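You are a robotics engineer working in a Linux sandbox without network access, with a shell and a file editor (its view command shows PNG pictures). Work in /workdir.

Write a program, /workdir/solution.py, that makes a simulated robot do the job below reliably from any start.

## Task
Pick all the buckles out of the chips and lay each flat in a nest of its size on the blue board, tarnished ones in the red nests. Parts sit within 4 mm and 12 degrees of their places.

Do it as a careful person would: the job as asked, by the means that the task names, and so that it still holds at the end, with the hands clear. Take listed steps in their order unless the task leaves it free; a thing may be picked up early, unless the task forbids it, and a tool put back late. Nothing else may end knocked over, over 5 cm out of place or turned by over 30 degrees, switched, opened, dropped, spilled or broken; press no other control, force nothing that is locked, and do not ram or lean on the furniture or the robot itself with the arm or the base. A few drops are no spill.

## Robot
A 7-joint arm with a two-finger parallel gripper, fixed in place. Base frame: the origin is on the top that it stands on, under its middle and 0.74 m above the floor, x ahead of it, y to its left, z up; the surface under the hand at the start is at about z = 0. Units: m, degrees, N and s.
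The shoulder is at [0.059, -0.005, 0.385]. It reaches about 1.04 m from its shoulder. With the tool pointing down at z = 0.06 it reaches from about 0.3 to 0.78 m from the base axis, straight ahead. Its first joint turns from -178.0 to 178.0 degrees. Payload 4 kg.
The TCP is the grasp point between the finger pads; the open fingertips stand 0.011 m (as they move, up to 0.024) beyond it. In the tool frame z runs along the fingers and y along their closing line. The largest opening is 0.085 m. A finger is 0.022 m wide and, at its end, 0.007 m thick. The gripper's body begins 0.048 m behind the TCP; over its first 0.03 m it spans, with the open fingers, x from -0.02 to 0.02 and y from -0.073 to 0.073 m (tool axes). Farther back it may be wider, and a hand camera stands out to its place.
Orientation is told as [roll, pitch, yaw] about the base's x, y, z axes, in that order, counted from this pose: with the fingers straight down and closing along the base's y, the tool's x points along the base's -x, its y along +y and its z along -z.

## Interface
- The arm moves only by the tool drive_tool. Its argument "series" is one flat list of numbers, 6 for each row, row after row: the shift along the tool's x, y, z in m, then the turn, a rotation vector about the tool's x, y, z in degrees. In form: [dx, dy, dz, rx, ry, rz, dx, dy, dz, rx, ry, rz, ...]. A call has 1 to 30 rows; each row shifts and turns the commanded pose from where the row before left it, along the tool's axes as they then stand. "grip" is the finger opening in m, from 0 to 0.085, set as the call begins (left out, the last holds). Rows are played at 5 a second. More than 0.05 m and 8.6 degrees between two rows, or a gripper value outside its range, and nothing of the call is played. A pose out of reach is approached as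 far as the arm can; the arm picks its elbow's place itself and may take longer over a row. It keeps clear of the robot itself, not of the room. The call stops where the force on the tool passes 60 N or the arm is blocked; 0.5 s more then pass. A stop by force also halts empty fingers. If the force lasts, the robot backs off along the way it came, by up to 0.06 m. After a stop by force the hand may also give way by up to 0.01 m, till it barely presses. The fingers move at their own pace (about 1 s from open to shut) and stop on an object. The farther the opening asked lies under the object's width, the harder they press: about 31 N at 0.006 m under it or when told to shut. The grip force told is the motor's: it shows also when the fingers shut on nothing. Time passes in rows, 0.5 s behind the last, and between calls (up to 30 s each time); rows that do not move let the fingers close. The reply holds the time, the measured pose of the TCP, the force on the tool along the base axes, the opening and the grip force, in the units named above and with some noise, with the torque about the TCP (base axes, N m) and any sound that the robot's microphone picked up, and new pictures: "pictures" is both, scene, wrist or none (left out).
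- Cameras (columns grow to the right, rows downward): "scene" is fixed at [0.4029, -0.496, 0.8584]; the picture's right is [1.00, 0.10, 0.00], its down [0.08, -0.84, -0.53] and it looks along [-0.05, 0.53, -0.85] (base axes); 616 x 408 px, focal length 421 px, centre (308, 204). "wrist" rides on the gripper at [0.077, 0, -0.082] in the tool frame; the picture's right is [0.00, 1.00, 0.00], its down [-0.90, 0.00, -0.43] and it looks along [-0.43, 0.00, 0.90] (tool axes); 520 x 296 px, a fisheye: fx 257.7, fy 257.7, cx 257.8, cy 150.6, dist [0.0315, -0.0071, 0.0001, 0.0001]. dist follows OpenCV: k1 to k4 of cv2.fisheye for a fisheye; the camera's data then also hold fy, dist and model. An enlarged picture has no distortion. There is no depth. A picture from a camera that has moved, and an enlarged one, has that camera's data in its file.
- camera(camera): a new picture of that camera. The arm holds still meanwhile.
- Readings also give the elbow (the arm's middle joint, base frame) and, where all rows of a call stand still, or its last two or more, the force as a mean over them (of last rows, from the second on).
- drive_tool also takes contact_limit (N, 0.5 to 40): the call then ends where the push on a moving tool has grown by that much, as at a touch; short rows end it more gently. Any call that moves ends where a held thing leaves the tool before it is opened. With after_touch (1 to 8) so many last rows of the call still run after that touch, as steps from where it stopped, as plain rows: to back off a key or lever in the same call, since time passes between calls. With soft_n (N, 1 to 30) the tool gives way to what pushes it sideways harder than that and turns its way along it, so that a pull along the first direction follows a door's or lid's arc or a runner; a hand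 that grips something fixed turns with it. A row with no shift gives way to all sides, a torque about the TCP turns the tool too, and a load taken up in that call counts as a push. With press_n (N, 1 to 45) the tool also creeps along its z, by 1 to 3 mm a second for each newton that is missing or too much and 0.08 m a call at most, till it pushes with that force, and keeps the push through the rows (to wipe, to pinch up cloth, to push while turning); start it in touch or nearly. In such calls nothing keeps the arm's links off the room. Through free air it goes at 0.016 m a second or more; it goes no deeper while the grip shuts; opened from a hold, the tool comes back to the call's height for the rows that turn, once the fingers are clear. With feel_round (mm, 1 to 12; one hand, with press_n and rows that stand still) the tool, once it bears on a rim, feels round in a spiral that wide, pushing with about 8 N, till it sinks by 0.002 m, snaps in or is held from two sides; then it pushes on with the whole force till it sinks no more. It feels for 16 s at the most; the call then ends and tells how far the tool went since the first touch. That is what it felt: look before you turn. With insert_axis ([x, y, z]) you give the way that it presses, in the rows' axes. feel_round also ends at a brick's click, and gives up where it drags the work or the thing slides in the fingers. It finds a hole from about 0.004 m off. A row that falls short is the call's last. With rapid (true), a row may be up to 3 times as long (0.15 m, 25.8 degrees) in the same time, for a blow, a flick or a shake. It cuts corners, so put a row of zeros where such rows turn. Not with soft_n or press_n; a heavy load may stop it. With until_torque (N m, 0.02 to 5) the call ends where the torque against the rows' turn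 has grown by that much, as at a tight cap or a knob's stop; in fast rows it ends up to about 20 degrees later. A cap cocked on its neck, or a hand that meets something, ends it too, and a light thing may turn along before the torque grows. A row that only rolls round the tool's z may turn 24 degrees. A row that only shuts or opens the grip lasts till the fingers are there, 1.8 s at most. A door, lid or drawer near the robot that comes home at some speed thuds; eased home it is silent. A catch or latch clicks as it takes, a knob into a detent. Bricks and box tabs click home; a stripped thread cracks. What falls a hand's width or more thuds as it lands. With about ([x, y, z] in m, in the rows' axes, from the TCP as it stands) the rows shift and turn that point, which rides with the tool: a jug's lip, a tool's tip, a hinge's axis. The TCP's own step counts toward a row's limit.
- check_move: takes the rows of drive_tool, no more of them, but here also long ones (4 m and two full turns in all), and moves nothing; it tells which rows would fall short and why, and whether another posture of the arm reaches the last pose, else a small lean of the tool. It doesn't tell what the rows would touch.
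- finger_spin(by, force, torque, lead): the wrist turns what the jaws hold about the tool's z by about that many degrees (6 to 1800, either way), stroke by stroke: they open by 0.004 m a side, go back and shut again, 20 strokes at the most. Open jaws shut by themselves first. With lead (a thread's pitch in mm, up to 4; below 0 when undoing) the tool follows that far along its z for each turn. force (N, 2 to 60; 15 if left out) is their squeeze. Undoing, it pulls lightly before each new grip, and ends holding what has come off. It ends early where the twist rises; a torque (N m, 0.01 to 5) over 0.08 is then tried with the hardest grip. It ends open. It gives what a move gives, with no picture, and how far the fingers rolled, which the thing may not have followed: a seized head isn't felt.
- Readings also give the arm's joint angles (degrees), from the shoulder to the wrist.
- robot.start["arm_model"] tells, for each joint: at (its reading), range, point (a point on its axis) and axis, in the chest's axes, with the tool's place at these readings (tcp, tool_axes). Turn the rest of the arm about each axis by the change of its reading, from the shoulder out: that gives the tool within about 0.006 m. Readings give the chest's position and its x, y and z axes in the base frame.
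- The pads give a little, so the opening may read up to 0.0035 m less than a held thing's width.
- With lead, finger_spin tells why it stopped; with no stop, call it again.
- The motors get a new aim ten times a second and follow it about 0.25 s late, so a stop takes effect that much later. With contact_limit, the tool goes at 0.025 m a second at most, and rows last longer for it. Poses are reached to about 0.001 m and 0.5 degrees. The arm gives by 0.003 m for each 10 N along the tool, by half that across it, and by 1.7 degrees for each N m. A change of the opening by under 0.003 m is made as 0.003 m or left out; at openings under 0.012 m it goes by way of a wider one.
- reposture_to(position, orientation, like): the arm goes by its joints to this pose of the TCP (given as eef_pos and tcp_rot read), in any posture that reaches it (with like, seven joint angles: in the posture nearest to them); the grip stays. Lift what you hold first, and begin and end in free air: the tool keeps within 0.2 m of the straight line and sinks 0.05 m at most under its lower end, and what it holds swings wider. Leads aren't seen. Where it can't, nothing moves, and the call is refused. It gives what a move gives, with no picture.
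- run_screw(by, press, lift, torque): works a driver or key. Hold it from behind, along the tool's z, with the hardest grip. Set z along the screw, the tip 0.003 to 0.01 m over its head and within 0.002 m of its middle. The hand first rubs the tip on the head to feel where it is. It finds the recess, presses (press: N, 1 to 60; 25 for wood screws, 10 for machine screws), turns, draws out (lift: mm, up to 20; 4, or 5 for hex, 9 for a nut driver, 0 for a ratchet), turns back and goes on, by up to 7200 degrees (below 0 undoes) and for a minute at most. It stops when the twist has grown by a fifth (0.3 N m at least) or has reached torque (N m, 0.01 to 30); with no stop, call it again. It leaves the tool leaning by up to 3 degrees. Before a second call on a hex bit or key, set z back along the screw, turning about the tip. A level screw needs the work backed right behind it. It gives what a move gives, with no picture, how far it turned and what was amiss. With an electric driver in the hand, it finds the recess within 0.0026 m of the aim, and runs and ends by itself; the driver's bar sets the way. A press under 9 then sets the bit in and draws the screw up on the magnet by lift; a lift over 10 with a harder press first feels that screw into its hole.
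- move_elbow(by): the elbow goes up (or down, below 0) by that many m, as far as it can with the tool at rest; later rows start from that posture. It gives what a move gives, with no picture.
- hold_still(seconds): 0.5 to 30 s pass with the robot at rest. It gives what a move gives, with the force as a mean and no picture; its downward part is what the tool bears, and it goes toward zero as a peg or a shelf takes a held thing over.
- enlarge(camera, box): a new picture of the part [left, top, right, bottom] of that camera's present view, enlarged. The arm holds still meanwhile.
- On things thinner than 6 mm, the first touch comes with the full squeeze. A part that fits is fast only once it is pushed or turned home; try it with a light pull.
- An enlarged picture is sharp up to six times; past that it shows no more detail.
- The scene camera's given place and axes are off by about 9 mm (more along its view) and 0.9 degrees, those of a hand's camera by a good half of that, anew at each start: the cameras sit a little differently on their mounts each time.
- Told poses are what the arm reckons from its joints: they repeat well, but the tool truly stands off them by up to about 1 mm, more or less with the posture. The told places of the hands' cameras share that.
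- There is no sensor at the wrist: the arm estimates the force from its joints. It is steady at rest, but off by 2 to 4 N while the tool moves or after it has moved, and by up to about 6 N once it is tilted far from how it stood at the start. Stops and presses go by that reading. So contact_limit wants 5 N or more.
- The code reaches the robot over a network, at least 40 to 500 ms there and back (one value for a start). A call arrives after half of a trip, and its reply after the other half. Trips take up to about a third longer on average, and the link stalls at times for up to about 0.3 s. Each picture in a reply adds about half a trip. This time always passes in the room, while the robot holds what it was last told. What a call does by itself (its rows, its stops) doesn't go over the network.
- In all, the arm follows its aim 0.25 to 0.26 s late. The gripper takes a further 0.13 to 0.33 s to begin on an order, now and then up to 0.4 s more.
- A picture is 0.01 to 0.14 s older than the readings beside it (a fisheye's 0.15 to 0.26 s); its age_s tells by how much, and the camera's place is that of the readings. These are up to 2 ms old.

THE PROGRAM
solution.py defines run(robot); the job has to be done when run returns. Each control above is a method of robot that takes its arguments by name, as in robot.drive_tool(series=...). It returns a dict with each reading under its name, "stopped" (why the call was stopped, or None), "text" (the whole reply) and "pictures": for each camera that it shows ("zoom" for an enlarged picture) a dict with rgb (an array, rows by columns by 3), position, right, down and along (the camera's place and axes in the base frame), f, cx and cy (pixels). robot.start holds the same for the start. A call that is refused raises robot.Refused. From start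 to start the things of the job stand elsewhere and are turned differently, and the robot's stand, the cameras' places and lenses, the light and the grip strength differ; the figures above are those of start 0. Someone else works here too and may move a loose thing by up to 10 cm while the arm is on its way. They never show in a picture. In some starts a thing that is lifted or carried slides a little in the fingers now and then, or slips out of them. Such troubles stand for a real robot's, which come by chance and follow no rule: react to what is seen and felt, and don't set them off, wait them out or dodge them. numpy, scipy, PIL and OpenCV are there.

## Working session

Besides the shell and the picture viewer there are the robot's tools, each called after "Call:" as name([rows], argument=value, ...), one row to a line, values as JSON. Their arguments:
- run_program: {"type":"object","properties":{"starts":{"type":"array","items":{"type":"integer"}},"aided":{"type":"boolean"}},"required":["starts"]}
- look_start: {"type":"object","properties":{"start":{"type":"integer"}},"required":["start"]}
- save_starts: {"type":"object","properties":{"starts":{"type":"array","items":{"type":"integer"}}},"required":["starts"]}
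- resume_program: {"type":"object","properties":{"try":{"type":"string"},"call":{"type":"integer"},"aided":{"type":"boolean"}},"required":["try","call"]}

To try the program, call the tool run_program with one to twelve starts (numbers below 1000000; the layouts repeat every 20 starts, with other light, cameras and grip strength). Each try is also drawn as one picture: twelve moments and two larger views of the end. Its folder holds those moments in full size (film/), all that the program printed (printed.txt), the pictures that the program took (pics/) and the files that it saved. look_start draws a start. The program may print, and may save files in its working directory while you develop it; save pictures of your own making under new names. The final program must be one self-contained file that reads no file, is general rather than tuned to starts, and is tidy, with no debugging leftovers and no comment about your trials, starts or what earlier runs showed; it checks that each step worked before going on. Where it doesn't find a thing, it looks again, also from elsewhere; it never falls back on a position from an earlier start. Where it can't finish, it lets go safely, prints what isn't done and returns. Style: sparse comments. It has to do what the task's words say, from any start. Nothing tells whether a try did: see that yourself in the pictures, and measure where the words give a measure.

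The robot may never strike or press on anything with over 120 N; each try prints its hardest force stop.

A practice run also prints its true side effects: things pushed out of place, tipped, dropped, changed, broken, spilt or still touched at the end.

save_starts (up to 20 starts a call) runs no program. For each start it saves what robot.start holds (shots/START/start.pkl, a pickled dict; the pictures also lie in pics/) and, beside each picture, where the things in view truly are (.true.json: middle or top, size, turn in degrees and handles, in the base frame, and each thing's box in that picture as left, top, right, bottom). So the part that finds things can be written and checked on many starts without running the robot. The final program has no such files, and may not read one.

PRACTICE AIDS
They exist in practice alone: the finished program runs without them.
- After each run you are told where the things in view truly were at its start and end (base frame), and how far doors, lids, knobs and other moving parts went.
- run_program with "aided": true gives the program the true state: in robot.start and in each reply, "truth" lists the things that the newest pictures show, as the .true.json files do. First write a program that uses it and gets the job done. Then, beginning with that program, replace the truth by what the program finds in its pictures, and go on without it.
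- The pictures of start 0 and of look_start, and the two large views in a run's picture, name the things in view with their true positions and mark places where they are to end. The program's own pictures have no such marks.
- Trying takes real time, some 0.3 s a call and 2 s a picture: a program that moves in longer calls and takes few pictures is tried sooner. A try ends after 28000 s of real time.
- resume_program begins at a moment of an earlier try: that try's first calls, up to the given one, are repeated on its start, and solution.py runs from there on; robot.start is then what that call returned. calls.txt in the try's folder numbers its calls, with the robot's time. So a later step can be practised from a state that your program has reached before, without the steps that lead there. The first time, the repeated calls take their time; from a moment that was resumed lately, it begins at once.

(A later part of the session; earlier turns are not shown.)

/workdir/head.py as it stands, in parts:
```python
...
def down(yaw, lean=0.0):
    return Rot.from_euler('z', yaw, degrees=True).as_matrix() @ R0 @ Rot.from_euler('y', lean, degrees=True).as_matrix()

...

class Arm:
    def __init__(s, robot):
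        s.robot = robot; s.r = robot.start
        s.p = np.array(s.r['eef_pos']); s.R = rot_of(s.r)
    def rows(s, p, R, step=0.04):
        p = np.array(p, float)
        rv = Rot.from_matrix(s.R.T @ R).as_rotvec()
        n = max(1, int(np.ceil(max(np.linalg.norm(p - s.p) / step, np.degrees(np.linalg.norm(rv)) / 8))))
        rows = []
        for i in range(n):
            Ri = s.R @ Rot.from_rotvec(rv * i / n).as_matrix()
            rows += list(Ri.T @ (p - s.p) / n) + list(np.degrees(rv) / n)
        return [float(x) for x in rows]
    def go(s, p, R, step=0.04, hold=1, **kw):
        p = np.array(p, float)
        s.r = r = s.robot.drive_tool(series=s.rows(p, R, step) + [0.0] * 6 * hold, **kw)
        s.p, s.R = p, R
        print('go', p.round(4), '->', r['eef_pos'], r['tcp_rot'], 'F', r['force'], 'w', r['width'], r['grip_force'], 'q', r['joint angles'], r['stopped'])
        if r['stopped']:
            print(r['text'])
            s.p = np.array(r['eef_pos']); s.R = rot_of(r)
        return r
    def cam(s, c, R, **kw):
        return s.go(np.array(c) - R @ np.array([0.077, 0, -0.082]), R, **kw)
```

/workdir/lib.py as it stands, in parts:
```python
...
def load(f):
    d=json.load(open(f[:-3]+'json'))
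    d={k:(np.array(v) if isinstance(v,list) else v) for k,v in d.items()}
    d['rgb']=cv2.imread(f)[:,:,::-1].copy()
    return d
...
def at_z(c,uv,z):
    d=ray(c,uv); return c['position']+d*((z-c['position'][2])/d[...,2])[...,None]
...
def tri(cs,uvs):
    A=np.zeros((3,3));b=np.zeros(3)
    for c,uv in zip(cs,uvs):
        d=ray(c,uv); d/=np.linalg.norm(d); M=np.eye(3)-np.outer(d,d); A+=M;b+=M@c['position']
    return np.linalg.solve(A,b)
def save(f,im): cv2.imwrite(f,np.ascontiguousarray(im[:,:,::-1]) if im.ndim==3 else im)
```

Call:
run_program(starts=[9])

```text
start 9: the program ran to its end; ended at 27 s after 29 calls; force stops 0; side effects: none; picture: runs/004_start9/film.png
truly, at the start (base frame, m): small buckle middle [0.477, 0.04, 0.017], turned -172.0 degrees; small buckle middle [0.415, 0.091, 0.017], turned -99.0 degrees; tarnished buckle middle [0.538, -0.009, 0.015], turned -20.0 degrees; tarnished buckle middle [0.336, 0.009, 0.017], turned -163.0 degrees; small buckle middle [0.593, -0.076, 0.017], turned -91.0 degrees; small buckle middle [0.445, -0.11, 0.017], turned 112.0 degrees; small buckle middle [0.507, -0.067, 0.016], turned 70.0 degrees; small buckle middle [0.37, 0.064, 0.016], turned 44.0 degrees; medium buckle middle [0.339, -0.098, 0.022], turned 137.0 degrees; medium buckle middle [0.468, -0.209, 0.022], turned -101.0 degrees; medium buckle middle [0.432, -0.012, 0.022], turned -68.0 degrees; medium buckle middle [0.284, -0.039, 0.022], turned -159.0 degrees; large buckle middle [0.51, -0.173, 0.023], turned 31.0 degrees; large buckle middle [0.393, -0.056, 0.023], turned 34.0 degrees; large buckle middle [0.559, -0.132, 0.023], turned 49.0 degrees; large buckle middle [0.41, -0.16, 0.023], turned 33.0 degrees
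truly, at the end (base frame, m): small buckle middle [0.477, 0.04, 0.017], turned -172.0 degrees; small buckle middle [0.415, 0.091, 0.017], turned -99.0 degrees; tarnished buckle middle [0.538, -0.009, 0.015], turned -20.0 degrees; tarnished buckle middle [0.336, 0.009, 0.017], turned -163.0 degrees; small buckle middle [0.593, -0.076, 0.017], turned -91.0 degrees; small buckle middle [0.445, -0.11, 0.017], turned 112.0 degrees; small buckle middle [0.507, -0.067, 0.016], turned 70.0 degrees; small buckle middle [0.37, 0.064, 0.016], turned 44.0 degrees; medium buckle middle [0.339, -0.098, 0.022], turned 137.0 degrees; medium buckle middle [0.468, -0.209, 0.022], turned -101.0 degrees; medium buckle middle [0.432, -0.012, 0.022], turned -68.0 degrees; medium buckle middle [0.284, -0.039, 0.022], turned -159.0 degrees; large buckle middle [0.51, -0.173, 0.023], turned 31.0 degrees; large buckle middle [0.393, -0.056, 0.023], turned 34.0 degrees; large buckle middle [0.559, -0.132, 0.023], turned 49.0 degrees; large buckle middle [0.41, -0.16, 0.023], turned 33.0 degrees
eaches the last pose from here; it does with the tool turned by [-15.0, 0.0, 0.0] degrees about the base axes)
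-0.025 0 0.036 8 would fall short: row 8 (row 8: the arm would meet the robot's body; short by 0.139 m and 0.0 degrees; no clear posture reaches the last pose from here)
-0.025 20 0.0384 5 would fall short: row 5 (row 5: the arm would meet the robot's body; short by 0.098 m and 0.0 degrees; no clear posture reaches the last pose from here)
-0.025 35 0.0383 3 would fall short: row 3 (row 3: the arm would meet the robot's body; short by 0.066 m and 0.0 degrees; no clear posture reaches the last pose from here)
-0.025 45 0.0373 2 would fall short: row 2 (row 2: the arm would meet the robot's body; short by 0.055 m and 0.0 degrees; no clear posture reaches the last pose from here)
-0.025 55 0.0356 2 would fall short: row 2 (row 2: the arm would meet the robot's body; short by 0.045 m and 0.0 degrees; no clear posture reaches the last pose from here; it does with the tool turned by [-30.0, 0.0, 0.0] degrees about the base axes)
-0.025 65 0.0333 4 would fall short: row 4 (row 4: the arm would meet the robot's body; short by 0.034 m and 0.0 degrees; no clear posture reaches the last pose from here; it does with the tool turned by [-15.0, 0.0, 0.0] degrees about the base axes)
.
.
.
.
.
.
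.
.
.
.
.
.
.
.
.
.
.
.
.
.
.
.
.
.
.
.
.
.
.
.
.
.
.
.
.
.
.
.
.
.
.
.
.
.
.
.
.
.
.
.
.
.
.
.
.
.
.
.
.
.
.
.
.
.
.
.
.
.
.
.
.
.
.
.
.
.
.
.
.
.
.
.
.
.
.
.
.
.
.
.
.
.
.
.
.
.
.
.
.
.
.
.
.
.
.
.
.
.
.
.
.
.
.
.
.
.
.
.
.
.
.
.
.
.
.
.
.
.
.
.
.
.
.
.
.
.
.
.
.
.
.
.
.
.
.
.
.
.
.
.
.
.
.
.
.
.
.
.
.
.
.
.
.
.
.
.
.
.
.
.
.
.
.
.
.
.
.
.
.
.
.
.
.
.
.
.
.
.
.
.
.
.
.
.
.
.
.
.
.
.
.
.
.
.
.
.
.
.
.
.
.
.
.
.
.
.
.
.
.
.
.
.
.
.
.
.
.
.
.
.
.
.
.
.
.
.
.
.
.
.
.
.
.
.
.
.
.
.
.
.
.
.
.
.
.
.
.
.
.
.
.
.
.
.
.
.
.
.
.
.
.
.
.
.
.
.
.
.
.
.
.
.
.
.
.
.
.
.
.
.
.
.
.
.
.
.
.
.
.
.
.
.
.
.
.
.
.
.
.
.
.
.
.
.
.
.
.
.
.
.
.
.
.
.
.
.
.
.
.
.
.
.
.
.
.
.
.
.
.
.
.
.
.
.
.
.
.
.
.
.
.
.
.
.
.
.
.
.
.
.
.
.
.
.
.
.
.
.
.
.
.
.
.
.
.
.
.
.
.
.
.
.
.
.
.
.
.
.
.
.
.
.
.
.
.
.
.
.
.
.
.
.
.
.
.
.
.
.
.
.
.
.
.
.
.
.
.
.
.
.
.
.
.
.
.
.
.
.
.
.
.
.
.
.
.
.
.
.
.
.
.
.
.
.
.
.
.
.
.
.
.
.
.
.
.
.
.
.
.
.
.
.
.
.
.
.
.
.
.
.
.
.
.
.
.
.
.
.
.
.
.
.
.
.
.
.
.
.
.
.
.
.
.
.
.
.
.
.
.
.
.
.
.
.
.
.
.
.
.
.
.
.
.
.
.
.
.
.
.
.
.
.
.
.
.
.
.
.
.
.
.
.
.
.
.
.
.
.
.
.
.
.
.
.
.
.
.
.
.
.
.
.
.
.
.
.
.
.
.
.
.
.
.
.
.
.
.
.
.
.
.
.
.
.
.
.
.
.
.
.
.
.
.
.
.
.
.
.
.
.
.
.
.
.
.
.
.
.
.
.
```

```bash
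cd /workdir; grep -v '^\.$' runs/004_start9/printed.txt | cut -c1-210 | head -15; ls runs/004_start9/pics/*.png; python3 -c "
from lib import *
import glob
f=sorted(glob.glob('runs/004_start9/pics/*zoom.png'))
I=[load(x)['rgb'] for x in f]
w=[i for i in I if i.shape[0]==520]; s=[i for i in I if i.shape[0]!=520]
save('v/a.png',np.hstack(w[:3]))
save('v/b.png',np.hstack([cv2.resize((255*(x[:,150:470]/255.)**0.6).astype(np.uint8),None,fx=2,fy=2,interpolation=cv2.INTER_CUBIC) for x in s[:2]]))
"
```

```text
go [ 0.42 -0.25  0.2 ] -> [0.4193, -0.2504, 0.2001] [0.1, 0.2, 0.1] F [1.9, 0.4, 0.6] w 0.0286 0.2 q [-20.1, 33.3, 21.7, 105.4, -16.8, 44.7, -129.3] None
go [ 0.42 -0.25  0.2 ] -> [0.4194, -0.2504, 0.2001] [0.0, 0.1, 90.0] F [1.8, 0.1, 0.1] w 0.0286 0.1 q [-36.9, 32.3, -2.8, 105.0, 2.2, 42.6, -57.0] None
go [ 0.42 -0.25  0.2 ] -> [0.4194, -0.2504, 0.2001] [0.0, 0.1, 90.0] F [1.8, 0.1, 0.2] w 0.0405 0.1 q [-36.9, 32.4, -2.8, 105.0, 2.2, 42.6, -57.1] None
go [0.4  0.   0.15] -> [0.4, 0.0002, 0.1498] [-0.3, 24.9, -0.1] F [1.6, -0.9, 1.2] w 0.0279 0.1 q [15.9, 45.4, 24.6, 102.2, -16.6, 61.9, -163.0] None
go [0.28 0.05 0.1 ] -> [0.279, 0.0496, 0.0993] [-0.1, 55.1, -0.2] F [1.9, -2.3, 3.3] w 0.0279 0.1 q [22.2, 65.8, 25.4, 99.0, -22.3, 78.4, -161.7] None
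go [0.28 0.15 0.25] -> [0.2787, 0.1497, 0.2496] [-0.2, 25.0, 30.1] F [2.1, -1.0, 2.4] w 0.0279 0.0 q [55.2, 27.9, 30.8, 112.6, -12.1, 68.8, -167.2] None
go [0.1  0.33 0.25] -> [0.0989, 0.3299, 0.2488] [0.0, 24.9, 90.0] F [1.5, -0.5, 0.4] w 0.0279 0.0 q [97.5, 33.2, 18.7, 99.7, -6.0, 73.3, -166.6] None
go [0.05 0.33 0.12] -> [0.0659, 0.3266, 0.1503] [-0.6, 48.6, 88.9] F [2.3, -1.8, -1.0] w 0.0286 0.0 q [103.7, 61.5, 26.6, 82.6, -15.5, 89.8, -163.1] stopped in row 5: the arm was blocked; the commanded pose is 
t: 22.8
eef_pos: [0.0659, 0.3266, 0.1503]
tcp_rot: [-0.6, 48.6, 88.9]
force: [2.3, -1.8, -1.0]
torque: [-0.01, 0.25, -0.13]
width: 0.0286
grip_force: 0.0
runs/004_start9/pics/000_scene.png
runs/004_start9/pics/000_wrist.png
runs/004_start9/pics/002_zoom.png
runs/004_start9/pics/005_zoom.png
runs/004_start9/pics/007_zoom.png
runs/004_start9/pics/010_zoom.png
runs/004_start9/pics/012_zoom.png
runs/004_start9/pics/013_wrist.png
runs/004_start9/pics/017_wrist.png
runs/004_start9/pics/019_zoom.png
runs/004_start9/pics/020_wrist.png
```

View /workdir/v/a.png

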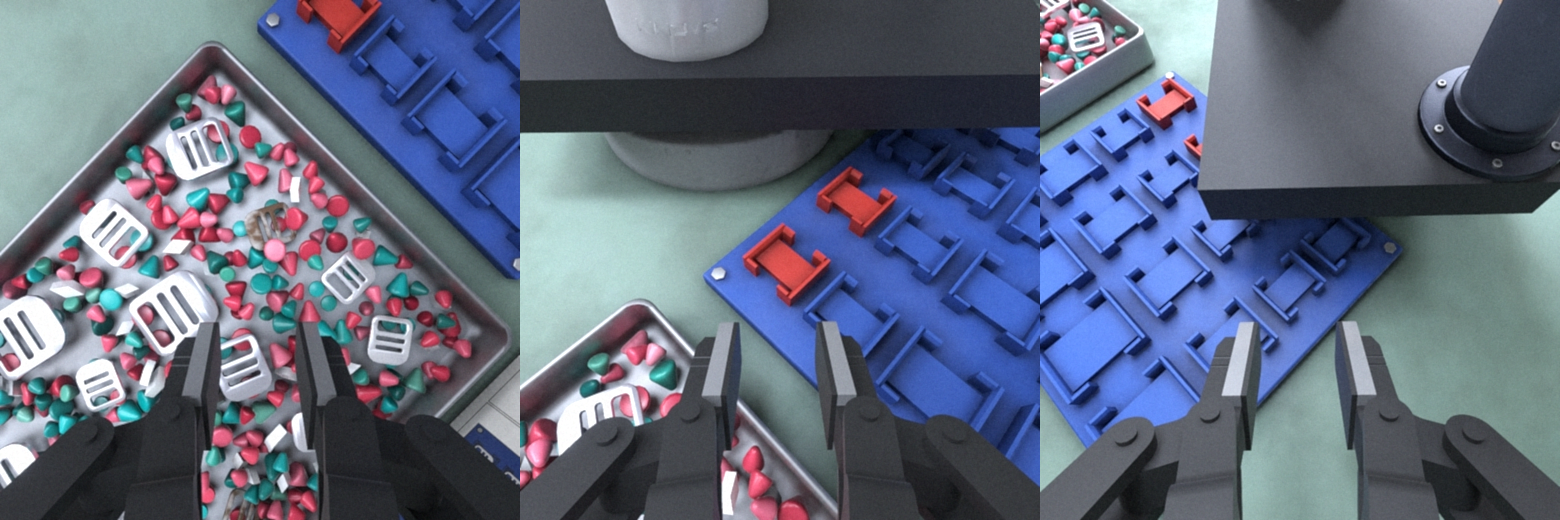

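View /workdir/v/b.png

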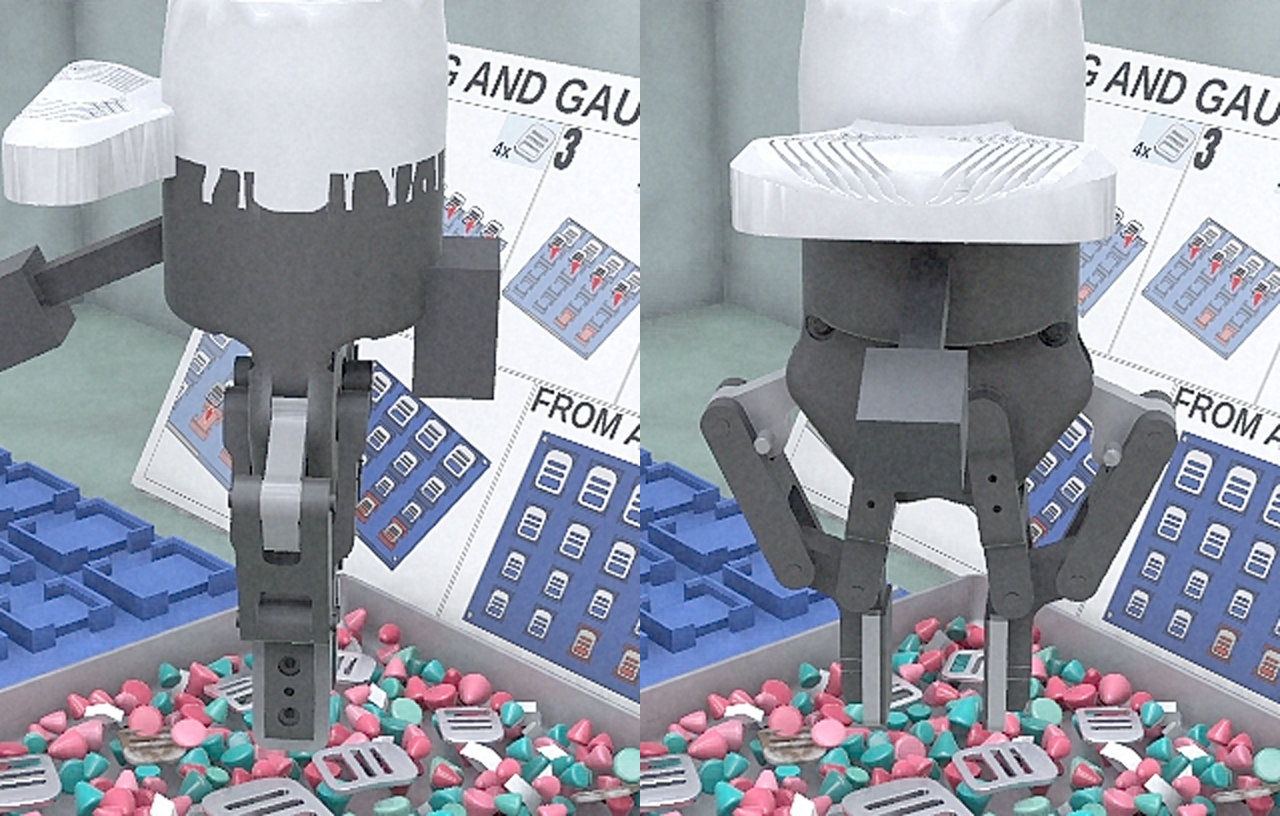

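```bash
cd /workdir; grep -v '^\.$' runs/004_start9/printed.txt | grep -v '^go'| cut -c1-330 | sed -n 7,20p;  grep -o 'stopped in row.*' runs/004_start9/printed.txt; python3 -c "
from lib import *
D='runs/004_start9/pics/'
a,b,w=load(D+'012_zoom.png'),load(D+'019_zoom.png'),load(D+'017_wrist.png')
save('v/a.png',np.hstack([cv2.imread('runs/004_start9/film/'+sorted(__import__('os').listdir('runs/004_start9/film'))[-1])[:,:,::-1],cv2.resize(w['rgb'],(717,408))]))
for z in (0.095,0.1,0.105): print(z,at_z(b,np.array([[1198-1040,190],[1500-1040,182],[1216-1040,10]]),z).round(4).tolist(),at_z(a,np.array([[10,81],[500,75]]),z).round(4).tolist())
for z in (0.065,0.07,0.075,0.08): print(z,at_z(b,np.array([[1209-1040,219],[1530-1040,212]]),z).round(4).tolist(),at_z(a,np.array([[10,131],[500,126]]),z).round(4).tolist())
"
```

```text
grip_force: 0.0
joint angles: [103.7, 61.5, 26.6, 82.6, -15.5, 89.8, -163.1]
elbow: [-0.0224, 0.362, 0.5831]
joints allow a turn about the tool's z of: [50.0, -360.0]
the wrist leant on something, up to 66 N
chest position: [-0.0001, -0.0001, 0.3849]
chest axes: [[1.0, 0.0, 0.0], [0.0, 1.0, 0.0], [0.0, 0.0, 1.0]]
stops so far: 1
stopped in row 5: the arm was blocked; the commanded pose is now the measured one
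0.046 0 0.036 8 would fall short: row 8 (row 8: joint 4 at its end (1 is at the shoulder); short by 0.085 m and 0.0 degrees; no clear posture reaches the last pose from here)
0.046 20 0.0384 5 would fall short: row 5 (row 5: the arm would meet the robot's body; short by 0.069 m and 0.0 degrees; no clear posture reaches the last pose from here)
0.046 35 0.0383 3 would fall short: row 3 (row 3: the arm would meet the robot's body; short by 0.061 m and 0.0 degrees; no clear posture reaches the last pose from here)
0.046 45 0.0373 2 would fall short: row 2 (row 2: the arm would meet the robot's body; short by 0.055 m and 0.0 degrees; no clear posture reaches the last pose from here)
0.046 55 0.0356 2 would fall short: row 2 (row 2: the arm would meet the robot's body; short by 0.045 m and 0.0 degrees; no clear posture reaches the last pose from here; it does with the tool turned by [-30.0, 0.0, 0.0] degrees about the base axes)
stopped in row 5: the arm was blocked; the commanded pose is now the measured one
stopped in row 5: the arm was blocked; the commanded pose is now the measured oneTraceback (most recent call last):
  File "<string>", line 5, in <module>
    save('v/a.png',np.hstack([cv2.imread('runs/004_start9/film/'+sorted(__import__('os').listdir('runs/004_start9/film'))[-1])[:,:,::-1],cv2.resize(w['rgb'],(717,408))]))
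                   ~~~~~~~~~^^^^^^^^^^^^^^^^^^^^^^^^^^^^^^^^^^^^^^^^^^^^^^^^^^^^^^^^^^^^^^^^^^^^^^^^^^^^^^^^^^^^^^^^^^^^^^^^^^^^^^^^^^^^^^^^^^^^^^^^^^^^^^^^^^^^^^^^^^^^^
    return _nx.concatenate(arrs, 1, dtype=dtype, casting=casting)
           ~~~~~~~~~~~~~~~^^^^^^^^^^^^^^^^^^^^^^^^^^^^^^^^^^^^^^^
ValueError: all the input array dimensions except for the concatenation axis must match exactly, but along dimension 0, the array at index 0 has size 400 and the array at index 1 has size 408
```

View /workdir/v/a.png

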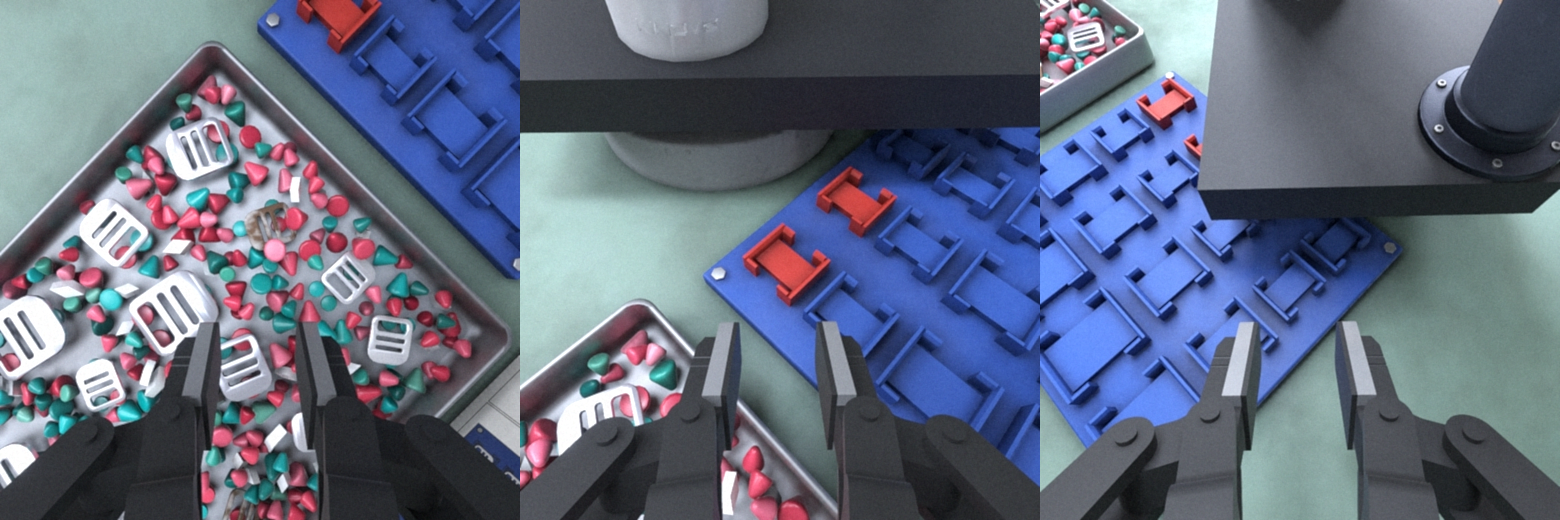

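```bash
cd /workdir; python3 -c "
from lib import *
D='runs/004_start9/pics/'
a,b,w=load(D+'012_zoom.png'),load(D+'019_zoom.png'),load(D+'017_wrist.png')
for z in (0.095,0.1,0.105): print(z,at_z(b,np.array([[1198-1040,190],[1500-1040,182],[1216-1040,10]]),z).round(4)[:,:2].tolist(),at_z(a,np.array([[10,81],[500,75]]),z).round(4)[:,:2].tolist())
for z in (0.065,0.07,0.075,0.08): print(z,at_z(b,np.array([[1209-1040,219],[1530-1040,212]]),z).round(4)[:,:2].tolist(),at_z(a,np.array([[10,131],[500,126]]),z).round(4)[:,:2].tolist())
print('flange',at_z(b,np.array([[1419-1040,115],[1497-1040,178],[1520-1040,150]]),0.105).round(3))
S=[pickle.load(open(f'shots/{s}/start.pkl','rb'))['pictures']['scene'] for s in range(20)]
def uvz(p,off=(0,0)): 
    p=np.array(p); return np.stack([((p[...,0]-off[0])-(p[...,1]-off[1]))/2**.5,((p[...,0]-off[0])+(p[...,1]-off[1]))/2**.5,p[...,2]],-1).round(3)
P=lambda x,y,s:np.array([x-924*(s%2),y-612*((s//2)%2)])/1.5
print('corner',uvz(at_z(S[10],P(463,803,10),0)),uvz(at_z(S[11],P(1337,748,11),0)),uvz(at_z(S[8],P(430,160,8),0)))
print('back wall',uvz(at_z(S[19],P(1770,805,19),0)),uvz(at_z(S[12],P(868,320,12),0)),uvz(at_z(S[18],P(885,757,18),0)))
print('left',uvz(at_z(S[10],P(100,905,10),0)),uvz(at_z(S[11],P(945,908,11),0)),uvz(at_z(S[12],P(38,280,12),0)))
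print('sheet bl',uvz(at_z(S[10],P(463,897,10),0)),uvz(at_z(S[11],P(1358,857,11),0)),uvz(at_z(S[1],P(1098,435,1),0)),uvz(at_z(S[12],P(396,143,12),0)))
print('sheet br',uvz(at_z(S[10],P(608,1017,10),0)),uvz(at_z(S[11],P(1567,977,11),0)),uvz(at_z(S[1],P(1265,155,1),0)))
print('sheet tr',uvz(tri([S[10],S[11],S[8],S[19],S[12]],[P(700,842,10),P(1670,772,11),P(776,157,8),P(1556,656,19),P(679,113,12)])))
print('sheet tl',uvz(tri([S[11],S[1]],[P(1424,675,11),P(924,215,1)])))
for s,pts in ((19,[(1358,796),(1573,872),(1524,1038),(1295,953)]),(12,[(481,210),(662,314),(573,467),(388,330)])):
    print('tray',uvz(at_z(S[s],np.array([P(x,y,s) for x,y in pts]),0.03)).tolist())
c=load('runs/003_start8/pics/005_zoom.png'); print(uvz(at_z(c,np.array([[305,431],[100,432]]),0.0)), uvz(at_z(c,np.array([[35,100],[35,350]]),0.03)))
c=load('runs/004_start9/pics/010_zoom.png'); 
for z in (0.025,0.03,0.035): print(uvz(at_z(c,np.array([[209,41],[512,340],[0,252]]),z),(-0.07,0)).tolist())
"
```

```text
0.095 [[0.1208, 0.2182], [-0.052, 0.2156], [0.1232, 0.0555]] [[0.1245, -0.0798], [0.1205, 0.1823]]
0.1 [[0.1192, 0.2218], [-0.0484, 0.2193], [0.1215, 0.064]] [[0.1323, -0.0741], [0.1285, 0.1765]]
0.105 [[0.1175, 0.2254], [-0.0449, 0.2229], [0.1197, 0.0724]] [[0.1401, -0.0684], [0.1365, 0.1707]]
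0.065 [[0.1214, 0.2195], [-0.0868, 0.2175]] [[0.1271, -0.0973], [0.124, 0.1993]]
0.07 [[0.12, 0.2225], [-0.0829, 0.2206]] [[0.1331, -0.0921], [0.1302, 0.1941]]
0.075 [[0.1186, 0.2255], [-0.0791, 0.2236]] [[0.1392, -0.087], [0.1364, 0.1889]]
0.08 [[0.1172, 0.2285], [-0.0752, 0.2267]] [[0.1453, -0.0819], [0.1426, 0.1837]]
flange [[-0.009  0.174  0.105]
 [-0.044  0.22   0.105]
 [-0.061  0.201  0.105]]
corner [-0.276  0.635  0.   ] [-0.291  0.674  0.   ] [-0.372  0.712  0.   ]
back wall [0.871 0.662 0.   ] [ 0.886  0.662 -0.   ] [0.853 0.685 0.   ]
left [-0.258 -0.131  0.   ] [-0.286 -0.096  0.   ] [-0.303 -0.115  0.   ]
sheet bl [0.046 0.45  0.   ] [0.03  0.467 0.   ] [0.02  0.465 0.   ] [0.033 0.459 0.   ]
sheet br [0.438 0.476 0.   ] [0.435 0.509 0.   ] [ 0.441  0.48  -0.   ]
sheet tr [0.446 0.6   0.287]
sheet tl [0.098 0.561 0.322]
tray [[0.222, 0.433, 0.03], [0.588, 0.427, 0.03], [0.59, 0.153, 0.03], [0.22, 0.157, 0.03]]
tray [[0.246, 0.43, 0.03], [0.595, 0.454, 0.03], [0.61, 0.164, 0.03], [0.247, 0.167, 0.03]]
[[-0.007  0.488  0.   ]
 [ 0.164  0.49   0.   ]] [[0.204 0.224 0.03 ]
 [0.204 0.415 0.03 ]]
[[0.227, 0.183, 0.025], [0.224, 0.463, 0.025], [0.422, 0.184, 0.025]]
[[0.228, 0.186, 0.03], [0.225, 0.46, 0.03], [0.42, 0.186, 0.03]]
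[[0.23, 0.189, 0.035], [0.227, 0.457, 0.035], [0.417, 0.189, 0.035]]
```

```bash
cd /workdir; python3 - <<'EOF'
s=open('head.py').read()
s=s.replace("class Arm:","LOG = open('log.txt', 'w')\ndef print(*a):\n    LOG.write(' '.join(str(x) for x in a) + '\\n'); LOG.flush()\n\ndef tip(w):\n    return 0.011 + 0.05715 * (np.sqrt(1 - (w / 0.1143 - 0.0924) ** 2) - 0.759)\n\nclass Arm:")
s=s.replace("            print(r['text'])\n","")
open('head.py','w').write(s)
EOF
cat head.py > solution.py; cat >> solution.py <<'EOF'
def run(robot):
    a = Arm(robot)
    T = robot.start['truth']
    uv = lambda u, v, z: np.array([(u + v) / 2 ** .5, (v - u) / 2 ** .5, z])
    a.go([a.p[0], a.p[1], 0.33], a.R)
    a.go(uv(0.3, 0.36, 0.16), down(45, -20))
    robot.enlarge(camera='wrist', box=[150, 10, 390, 250])
    spots = [uv(0.42, 0.08, 0), uv(0.50, 0.08, 0), uv(0.58, 0.08, 0)]
    a.go(spots[0] + [0, 0, 0.15], down(0))
    for w in (0.028, 0.045):
        a.go(spots[0] + [0, 0, 0.035], down(0), grip=w, hold=4)
        a.go(spots[0] + [0, 0, 0.015], down(0), step=0.001, contact_limit=6)
        r = robot.hold_still(seconds=1); print(r['eef_pos'], r['force'], tip(w))
    a.go(spots[0] + [0, 0, 0.1], down(0))
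    for i, sp in zip((13, 10, 6), spots):
        t = T[i]; w = t['size'][0]; c = np.array(t['centre'])
        yaw = (t['yaw'] + 90 + 90) % 180 - 90
        R = down(yaw)
        a.go([c[0], c[1], 0.08], R, grip=w + 0.008)
        robot.enlarge(camera='wrist', box=[200, 90, 320, 210])
        z = t['foot_top_z'][0] - 0.001 + tip(w)
        a.go([c[0], c[1], z + 0.012], R)
        a.go([c[0], c[1], z], R, step=0.004, contact_limit=8)
        a.go(a.p, R, grip=w - 0.006, hold=4)
        a.go([c[0], c[1], 0.09], R, step=0.02)
        a.go(sp + [0, 0, 0.09], down(0))
        r = robot.enlarge(camera='wrist', box=[200, 120, 320, 240])
        print([x for x in r['truth'] if x['centre'][2] > 0.04])
        a.go(sp + [0, 0, tip(w) + 0.002], down(0), step=0.02)
        a.go(a.p, a.R, grip=w + 0.008, hold=4)
        a.go(sp + [0, 0, 0.06], down(0), grip=0.085)
        a.cam(sp + [0, 0, 0.15], down(0, 25.5))
        r = robot.enlarge(camera='wrist', box=[208, 100, 308, 200])
        print([x for x in r['truth'] if x['centre'][2] < 0.008])
        if i == 13:
            for yaw, lean in ((0, -15), (90, -15), (-60, -15)):
                R = down(yaw, lean)
                a.go(sp + [0, 0, 0.04] + R @ np.array([0.01, 0, 0]), R)
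                robot.enlarge(camera='wrist', box=[198, 90, 318, 210])
        a.go(sp + [0, 0, 0.1], down(0))
EOF
```

```text
(no output)
```

Call:
run_program(starts=[8], aided=true)

```text
start 8: the program ran to its end; ended at 90 s after 59 calls; force stops 0; side effects: none; picture: runs/005_start8/film.png
truly, at the start (base frame, m): small buckle middle [0.545, 0.038, 0.017], turned -170.0 degrees; small buckle middle [0.492, 0.085, 0.015], turned -113.0 degrees; tarnished buckle middle [0.611, -0.03, 0.017], turned -17.0 degrees; tarnished buckle middle [0.398, 0.017, 0.016], turned -157.0 degrees; small buckle middle [0.673, -0.088, 0.012], turned -92.0 degrees; small buckle middle [0.515, -0.11, 0.017], turned 112.0 degrees; small buckle middle [0.559, -0.065, 0.017], turned 60.0 degrees; small buckle middle [0.438, 0.044, 0.012], turned 72.0 degrees; medium buckle middle [0.413, -0.104, 0.022], turned 138.0 degrees; medium buckle middle [0.539, -0.209, 0.022], turned -101.0 degrees; medium buckle middle [0.503, -0.012, 0.022], turned -68.0 degrees; medium buckle middle [0.355, -0.039, 0.022], turned -159.0 degrees; large buckle middle [0.581, -0.173, 0.023], turned 31.0 degrees; large buckle middle [0.464, -0.056, 0.023], turned 34.0 degrees; large buckle middle [0.63, -0.132, 0.023], turned 49.0 degrees; large buckle middle [0.48, -0.16, 0.023], turned 32.0 degrees
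truly, at the end (base frame, m): small buckle middle [0.545, 0.038, 0.017], turned -170.0 degrees; small buckle middle [0.494, 0.082, 0.014], turned -143.0 degrees; tarnished buckle middle [0.611, -0.03, 0.017], turned -17.0 degrees; small buckle middle [0.673, -0.089, 0.012], turned -93.0 degrees; small buckle middle [0.515, -0.11, 0.017], turned 112.0 degrees; small buckle middle [0.466, -0.354, 0.002], turned 89.0 degrees; medium buckle middle [0.413, -0.104, 0.022], turned 138.0 degrees; medium buckle middle [0.539, -0.209, 0.022], turned -101.0 degrees; medium buckle middle [0.427, -0.293, 0.003], turned -80.0 degrees; medium buckle middle [0.355, -0.039, 0.022], turned -159.0 degrees; large buckle middle [0.581, -0.173, 0.023], turned 31.0 degrees; large buckle middle [0.353, -0.241, 0.003], turned 90.0 degrees; large buckle middle [0.63, -0.132, 0.023], turned 49.0 degrees; large buckle middle [0.48, -0.16, 0.023], turned 32.0 degrees
```

```bash
cd /workdir; sed -e 's/ q \[[^]]*\]//' runs/005_start8/log.txt | cut -c1-230; python3 -c "
from lib import *
import glob
f=sorted(glob.glob('runs/005_start8/pics/*zoom.png')); print([x[-12:-9] for x in f])
I=[load(x)['rgb'] for x in f]
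I+= [I[0]*0]*(16-len(I))
save('v/a.png',np.vstack([np.hstack(I[i*4:i*4+4]) for i in range(3)]))
"
```

```text
go [ 0.4957 -0.2245  0.33  ] -> [0.496, -0.2242, 0.3302] [0.0, -0.1, 0.1] F [-0.3, 0.9, -0.4] w 0.0851 0.0 None
go [0.4667 0.0424 0.16  ] -> [0.4656, 0.0426, 0.1604] [-0.2, -20.0, 45.0] F [-0.2, -0.4, -1.4] w 0.0851 0.1 None
go [ 0.3536 -0.2404  0.15  ] -> [0.3531, -0.2402, 0.1504] [0.3, 0.0, -0.2] F [-0.9, 0.6, -0.9] w 0.0851 0.0 None
go [ 0.3536 -0.2404  0.035 ] -> [0.3533, -0.2401, 0.035] [0.2, 0.0, -0.1] F [-1.0, 0.2, 0.0] w 0.0283 0.0 None
go [ 0.3536 -0.2404  0.015 ] -> [0.3534, -0.2404, 0.0233] [0.2, 0.0, -0.1] F [-1.6, 0.0, 0.6] w 0.0283 0.1 stopped in row 16: the force on the tool changed by as much as was asked; the commanded pose now lies on the row's line, as
[0.3535, -0.2404, 0.0233] [-1.6, -0.2, 0.2] 0.024104081383648408
go [ 0.3536 -0.2404  0.035 ] -> [0.3535, -0.2396, 0.0347] [-0.2, -0.1, -0.2] F [-1.5, 0.1, -1.4] w 0.0451 0.0 None
go [ 0.3536 -0.2404  0.015 ] -> [0.353, -0.2394, 0.0213] [-0.2, -0.1, -0.2] F [-1.5, 0.3, -0.2] w 0.0451 0.3 stopped in row 17: the force on the tool changed by as much as was asked; the commanded pose now lies on the row's line, 
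[0.3531, -0.2394, 0.0213] [-1.7, 0.3, -0.4] 0.022117340790986154
go [ 0.3536 -0.2404  0.1   ] -> [0.3542, -0.2406, 0.1006] [0.0, 0.1, 0.2] F [-1.6, -0.4, -1.9] w 0.0451 0.1 None
go [ 0.464 -0.056  0.08 ] -> [0.4637, -0.0558, 0.0796] [-0.1, -0.1, -55.8] F [-0.6, -1.4, -0.6] w 0.0532 0.0 None
go [ 0.464  -0.056   0.0531] -> [0.464, -0.0558, 0.0527] [-0.1, -0.1, -55.7] F [0.4, 0.3, -0.7] w 0.0532 0.0 None
go [ 0.464  -0.056   0.0411] -> [0.4639, -0.0563, 0.0408] [-0.1, 0.0, -55.7] F [-0.9, -0.7, 0.5] w 0.0532 0.1 None
go [ 0.464  -0.056   0.0411] -> [0.464, -0.0562, 0.041] [-0.1, 0.0, -55.7] F [-0.8, -0.7, 0.8] w 0.0448 32.4 None
go [ 0.464 -0.056  0.09 ] -> [0.4637, -0.0558, 0.0896] [-0.1, -0.1, -55.7] F [-0.5, -0.9, -1.7] w 0.0448 32.9 None
go [ 0.3536 -0.2404  0.09  ] -> [0.3542, -0.2417, 0.0889] [-0.1, 0.1, 0.1] F [-0.1, 0.7, -1.1] w 0.0448 33.1 None
[{'name': 'large buckle', 'centre': [0.353, -0.242, 0.071], 'size': [0.045, 0.053, 0.006], 'yaw': 90.0, 'tilt': 0, 'foot_top_z': [0.068, 0.075]}]
go [ 0.3536 -0.2404  0.0241] -> [0.3539, -0.2405, 0.0232] [0.0, 0.1, 0.0] F [-1.1, -0.7, -1.3] w 0.0448 33.3 None
go [ 0.3536 -0.2404  0.0241] -> [0.3538, -0.2405, 0.0232] [0.0, 0.1, 0.0] F [-1.1, -0.8, -0.9] w 0.0532 0.1 None
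go [ 0.3536 -0.2404  0.06  ] -> [0.3543, -0.2411, 0.0595] [-0.1, 0.1, 0.1] F [-1.4, 0.6, -1.7] w 0.0851 0.0 None
go [ 0.3878 -0.2404  0.0428] -> [0.3886, -0.241, 0.0421] [0.0, 25.8, 0.1] F [-1.5, 0.3, 0.3] w 0.0851 0.1 None
[{'name': 'large buckle', 'centre': [0.353, -0.241, 0.003], 'size': [0.045, 0.053, 0.006], 'yaw': 90.0, 'tilt': 0, 'foot_top_z': [0.0, 0.006]}]
go [ 0.3439 -0.2404  0.0374] -> [0.3444, -0.2408, 0.0372] [0.0, -15.1, 0.3] F [-1.1, 0.2, -2.1] w 0.0851 0.0 None
go [ 0.3536 -0.2501  0.0374] -> [0.3544, -0.2509, 0.0371] [0.3, -14.8, 90.3] F [-0.8, -0.3, -1.5] w 0.0851 0.1 None
go [ 0.3487 -0.2321  0.0374] -> [0.3492, -0.2323, 0.0369] [-0.2, -14.6, -59.9] F [-0.1, -0.7, -1.3] w 0.0851 0.1 None
go [ 0.3536 -0.2404  0.1   ] -> [0.3543, -0.2409, 0.0997] [0.2, -0.1, 0.3] F [0.3, -0.2, -0.9] w 0.0851 0.2 None
go [ 0.503 -0.012  0.08 ] -> [0.5027, -0.0119, 0.0792] [0.1, 0.3, 22.3] F [-1.7, -0.4, -2.0] w 0.0431 0.1 None
go [ 0.503  -0.012   0.0545] -> [0.5027, -0.0118, 0.0531] [0.2, 0.3, 22.2] F [-1.3, 0.8, -1.1] w 0.0431 0.1 None
go [ 0.503  -0.012   0.0425] -> [0.5027, -0.0117, 0.0417] [0.1, 0.3, 22.3] F [-0.6, 0.2, -1.4] w 0.0431 0.0 None
go [ 0.503  -0.012   0.0425] -> [0.5028, -0.0117, 0.0418] [0.1, 0.2, 22.2] F [-0.6, 0.1, -1.2] w 0.0347 37.2 None
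go [ 0.503 -0.012  0.09 ] -> [0.5028, -0.0124, 0.0894] [0.1, 0.2, 22.2] F [-0.2, 0.7, -2.7] w 0.0347 36.8 None
go [ 0.4101 -0.297   0.09  ] -> [0.4106, -0.298, 0.0886] [-0.1, 0.0, 0.1] F [-2.3, 0.0, -1.3] w 0.0347 36.6 None
[{'name': 'medium buckle', 'centre': [0.411, -0.298, 0.069], 'size': [0.035, 0.041, 0.005], 'yaw': -90.0, 'tilt': 1, 'foot_top_z': [0.066, 0.072]}]
go [ 0.4101 -0.297   0.0255] -> [0.411, -0.2993, 0.0282] [0.3, 0.2, 0.1] F [-0.3, 0.4, 1.2] w 0.0288 0.0 stopped in row 5: the held thing left the tool; the commanded pose is now the measured one
go [ 0.411  -0.2993  0.0282] -> [0.411, -0.2992, 0.0282] [0.2, 0.2, 0.1] F [-0.2, 0.8, -0.6] w 0.0428 0.0 None
go [ 0.4101 -0.297   0.06  ] -> [0.4096, -0.2964, 0.0595] [-0.2, -0.3, 0.1] F [-0.6, 0.0, -1.9] w 0.0851 0.0 None
go [ 0.4443 -0.297   0.0428] -> [0.4447, -0.2963, 0.0421] [0.1, 25.4, -0.1] F [-1.0, -0.6, -1.9] w 0.0851 0.0 None
[{'name': 'medium buckle', 'centre': [0.427, -0.293, 0.003], 'size': [0.035, 0.041, 0.005], 'yaw': -80.0, 'tilt': 0, 'foot_top_z': [0.0, 0.005]}, {'name': 'large buckle', 'centre': [0.353, -0.241, 0.003], 'size': [0.045, 0.053, 0.
go [ 0.4101 -0.297   0.1   ] -> [0.4096, -0.2964, 0.0999] [-0.2, 0.1, 0.1] F [-1.0, 0.0, -0.3] w 0.0848 0.1 None
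go [ 0.559 -0.065  0.08 ] -> [0.5584, -0.0642, 0.0793] [0.0, -0.2, -30.0] F [-0.7, -0.6, -1.4] w 0.0364 0.0 None
go [ 0.559  -0.065   0.0501] -> [0.5586, -0.0649, 0.0495] [0.0, -0.2, -29.9] F [-0.4, 0.6, -0.8] w 0.0364 0.1 None
go [ 0.559  -0.065   0.0381] -> [0.5588, -0.0647, 0.0372] [0.0, -0.2, -29.9] F [-0.6, -1.2, -0.1] w 0.0364 0.0 None
go [ 0.559  -0.065   0.0381] -> [0.5588, -0.0651, 0.0385] [0.2, -0.3, -29.9] F [-0.9, 0.5, 2.7] w 0.028 36.9 None
go [ 0.559 -0.065  0.09 ] -> [0.5588, -0.065, 0.0891] [-0.1, -0.1, -29.9] F [-0.9, 0.7, -1.7] w 0.028 37.0 None
go [ 0.4667 -0.3536  0.09  ] -> [0.4662, -0.3533, 0.0901] [-0.1, 0.0, -0.1] F [-2.0, -0.8, -0.3] w 0.028 36.5 None
[{'name': 'small buckle', 'centre': [0.466, -0.354, 0.069], 'size': [0.028, 0.033, 0.004], 'yaw': 90.0, 'tilt': 1, 'foot_top_z': [0.067, 0.071]}]
go [ 0.4667 -0.3536  0.0261] -> [0.4668, -0.353, 0.0254] [0.0, 0.0, -0.2] F [-0.8, 0.1, -0.3] w 0.028 36.8 None
go [ 0.4667 -0.3536  0.0261] -> [0.4667, -0.3532, 0.0256] [0.0, 0.0, -0.2] F [-0.8, 0.1, -0.2] w 0.0364 0.1 None
go [ 0.4667 -0.3536  0.06  ] -> [0.4666, -0.3534, 0.0597] [-0.1, -0.2, -0.2] F [-0.4, 0.0, -1.3] w 0.0851 0.1 None
go [ 0.5009 -0.3536  0.0428] -> [0.5008, -0.3531, 0.0424] [0.2, 25.5, -0.1] F [-0.4, -0.8, -0.3] w 0.0851 0.0 None
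[{'name': 'small buckle', 'centre': [0.466, -0.354, 0.002], 'size': [0.028, 0.033, 0.004], 'yaw': 89.0, 'tilt': 0, 'foot_top_z': [0.0, 0.004]}, {'name': 'medium buckle', 'centre': [0.427, -0.293, 0.003], 'size': [0.035, 0.041, 0.0
go [ 0.4667 -0.3536  0.1   ] -> [0.4663, -0.3527, 0.0993] [-0.3, 0.0, 0.0] F [-0.5, -1.3, 0.0] w 0.0851 0.0 None
['003', '016', '024', '030', '032', '035', '037', '041', '048', '055', '058', '066', '072']
```

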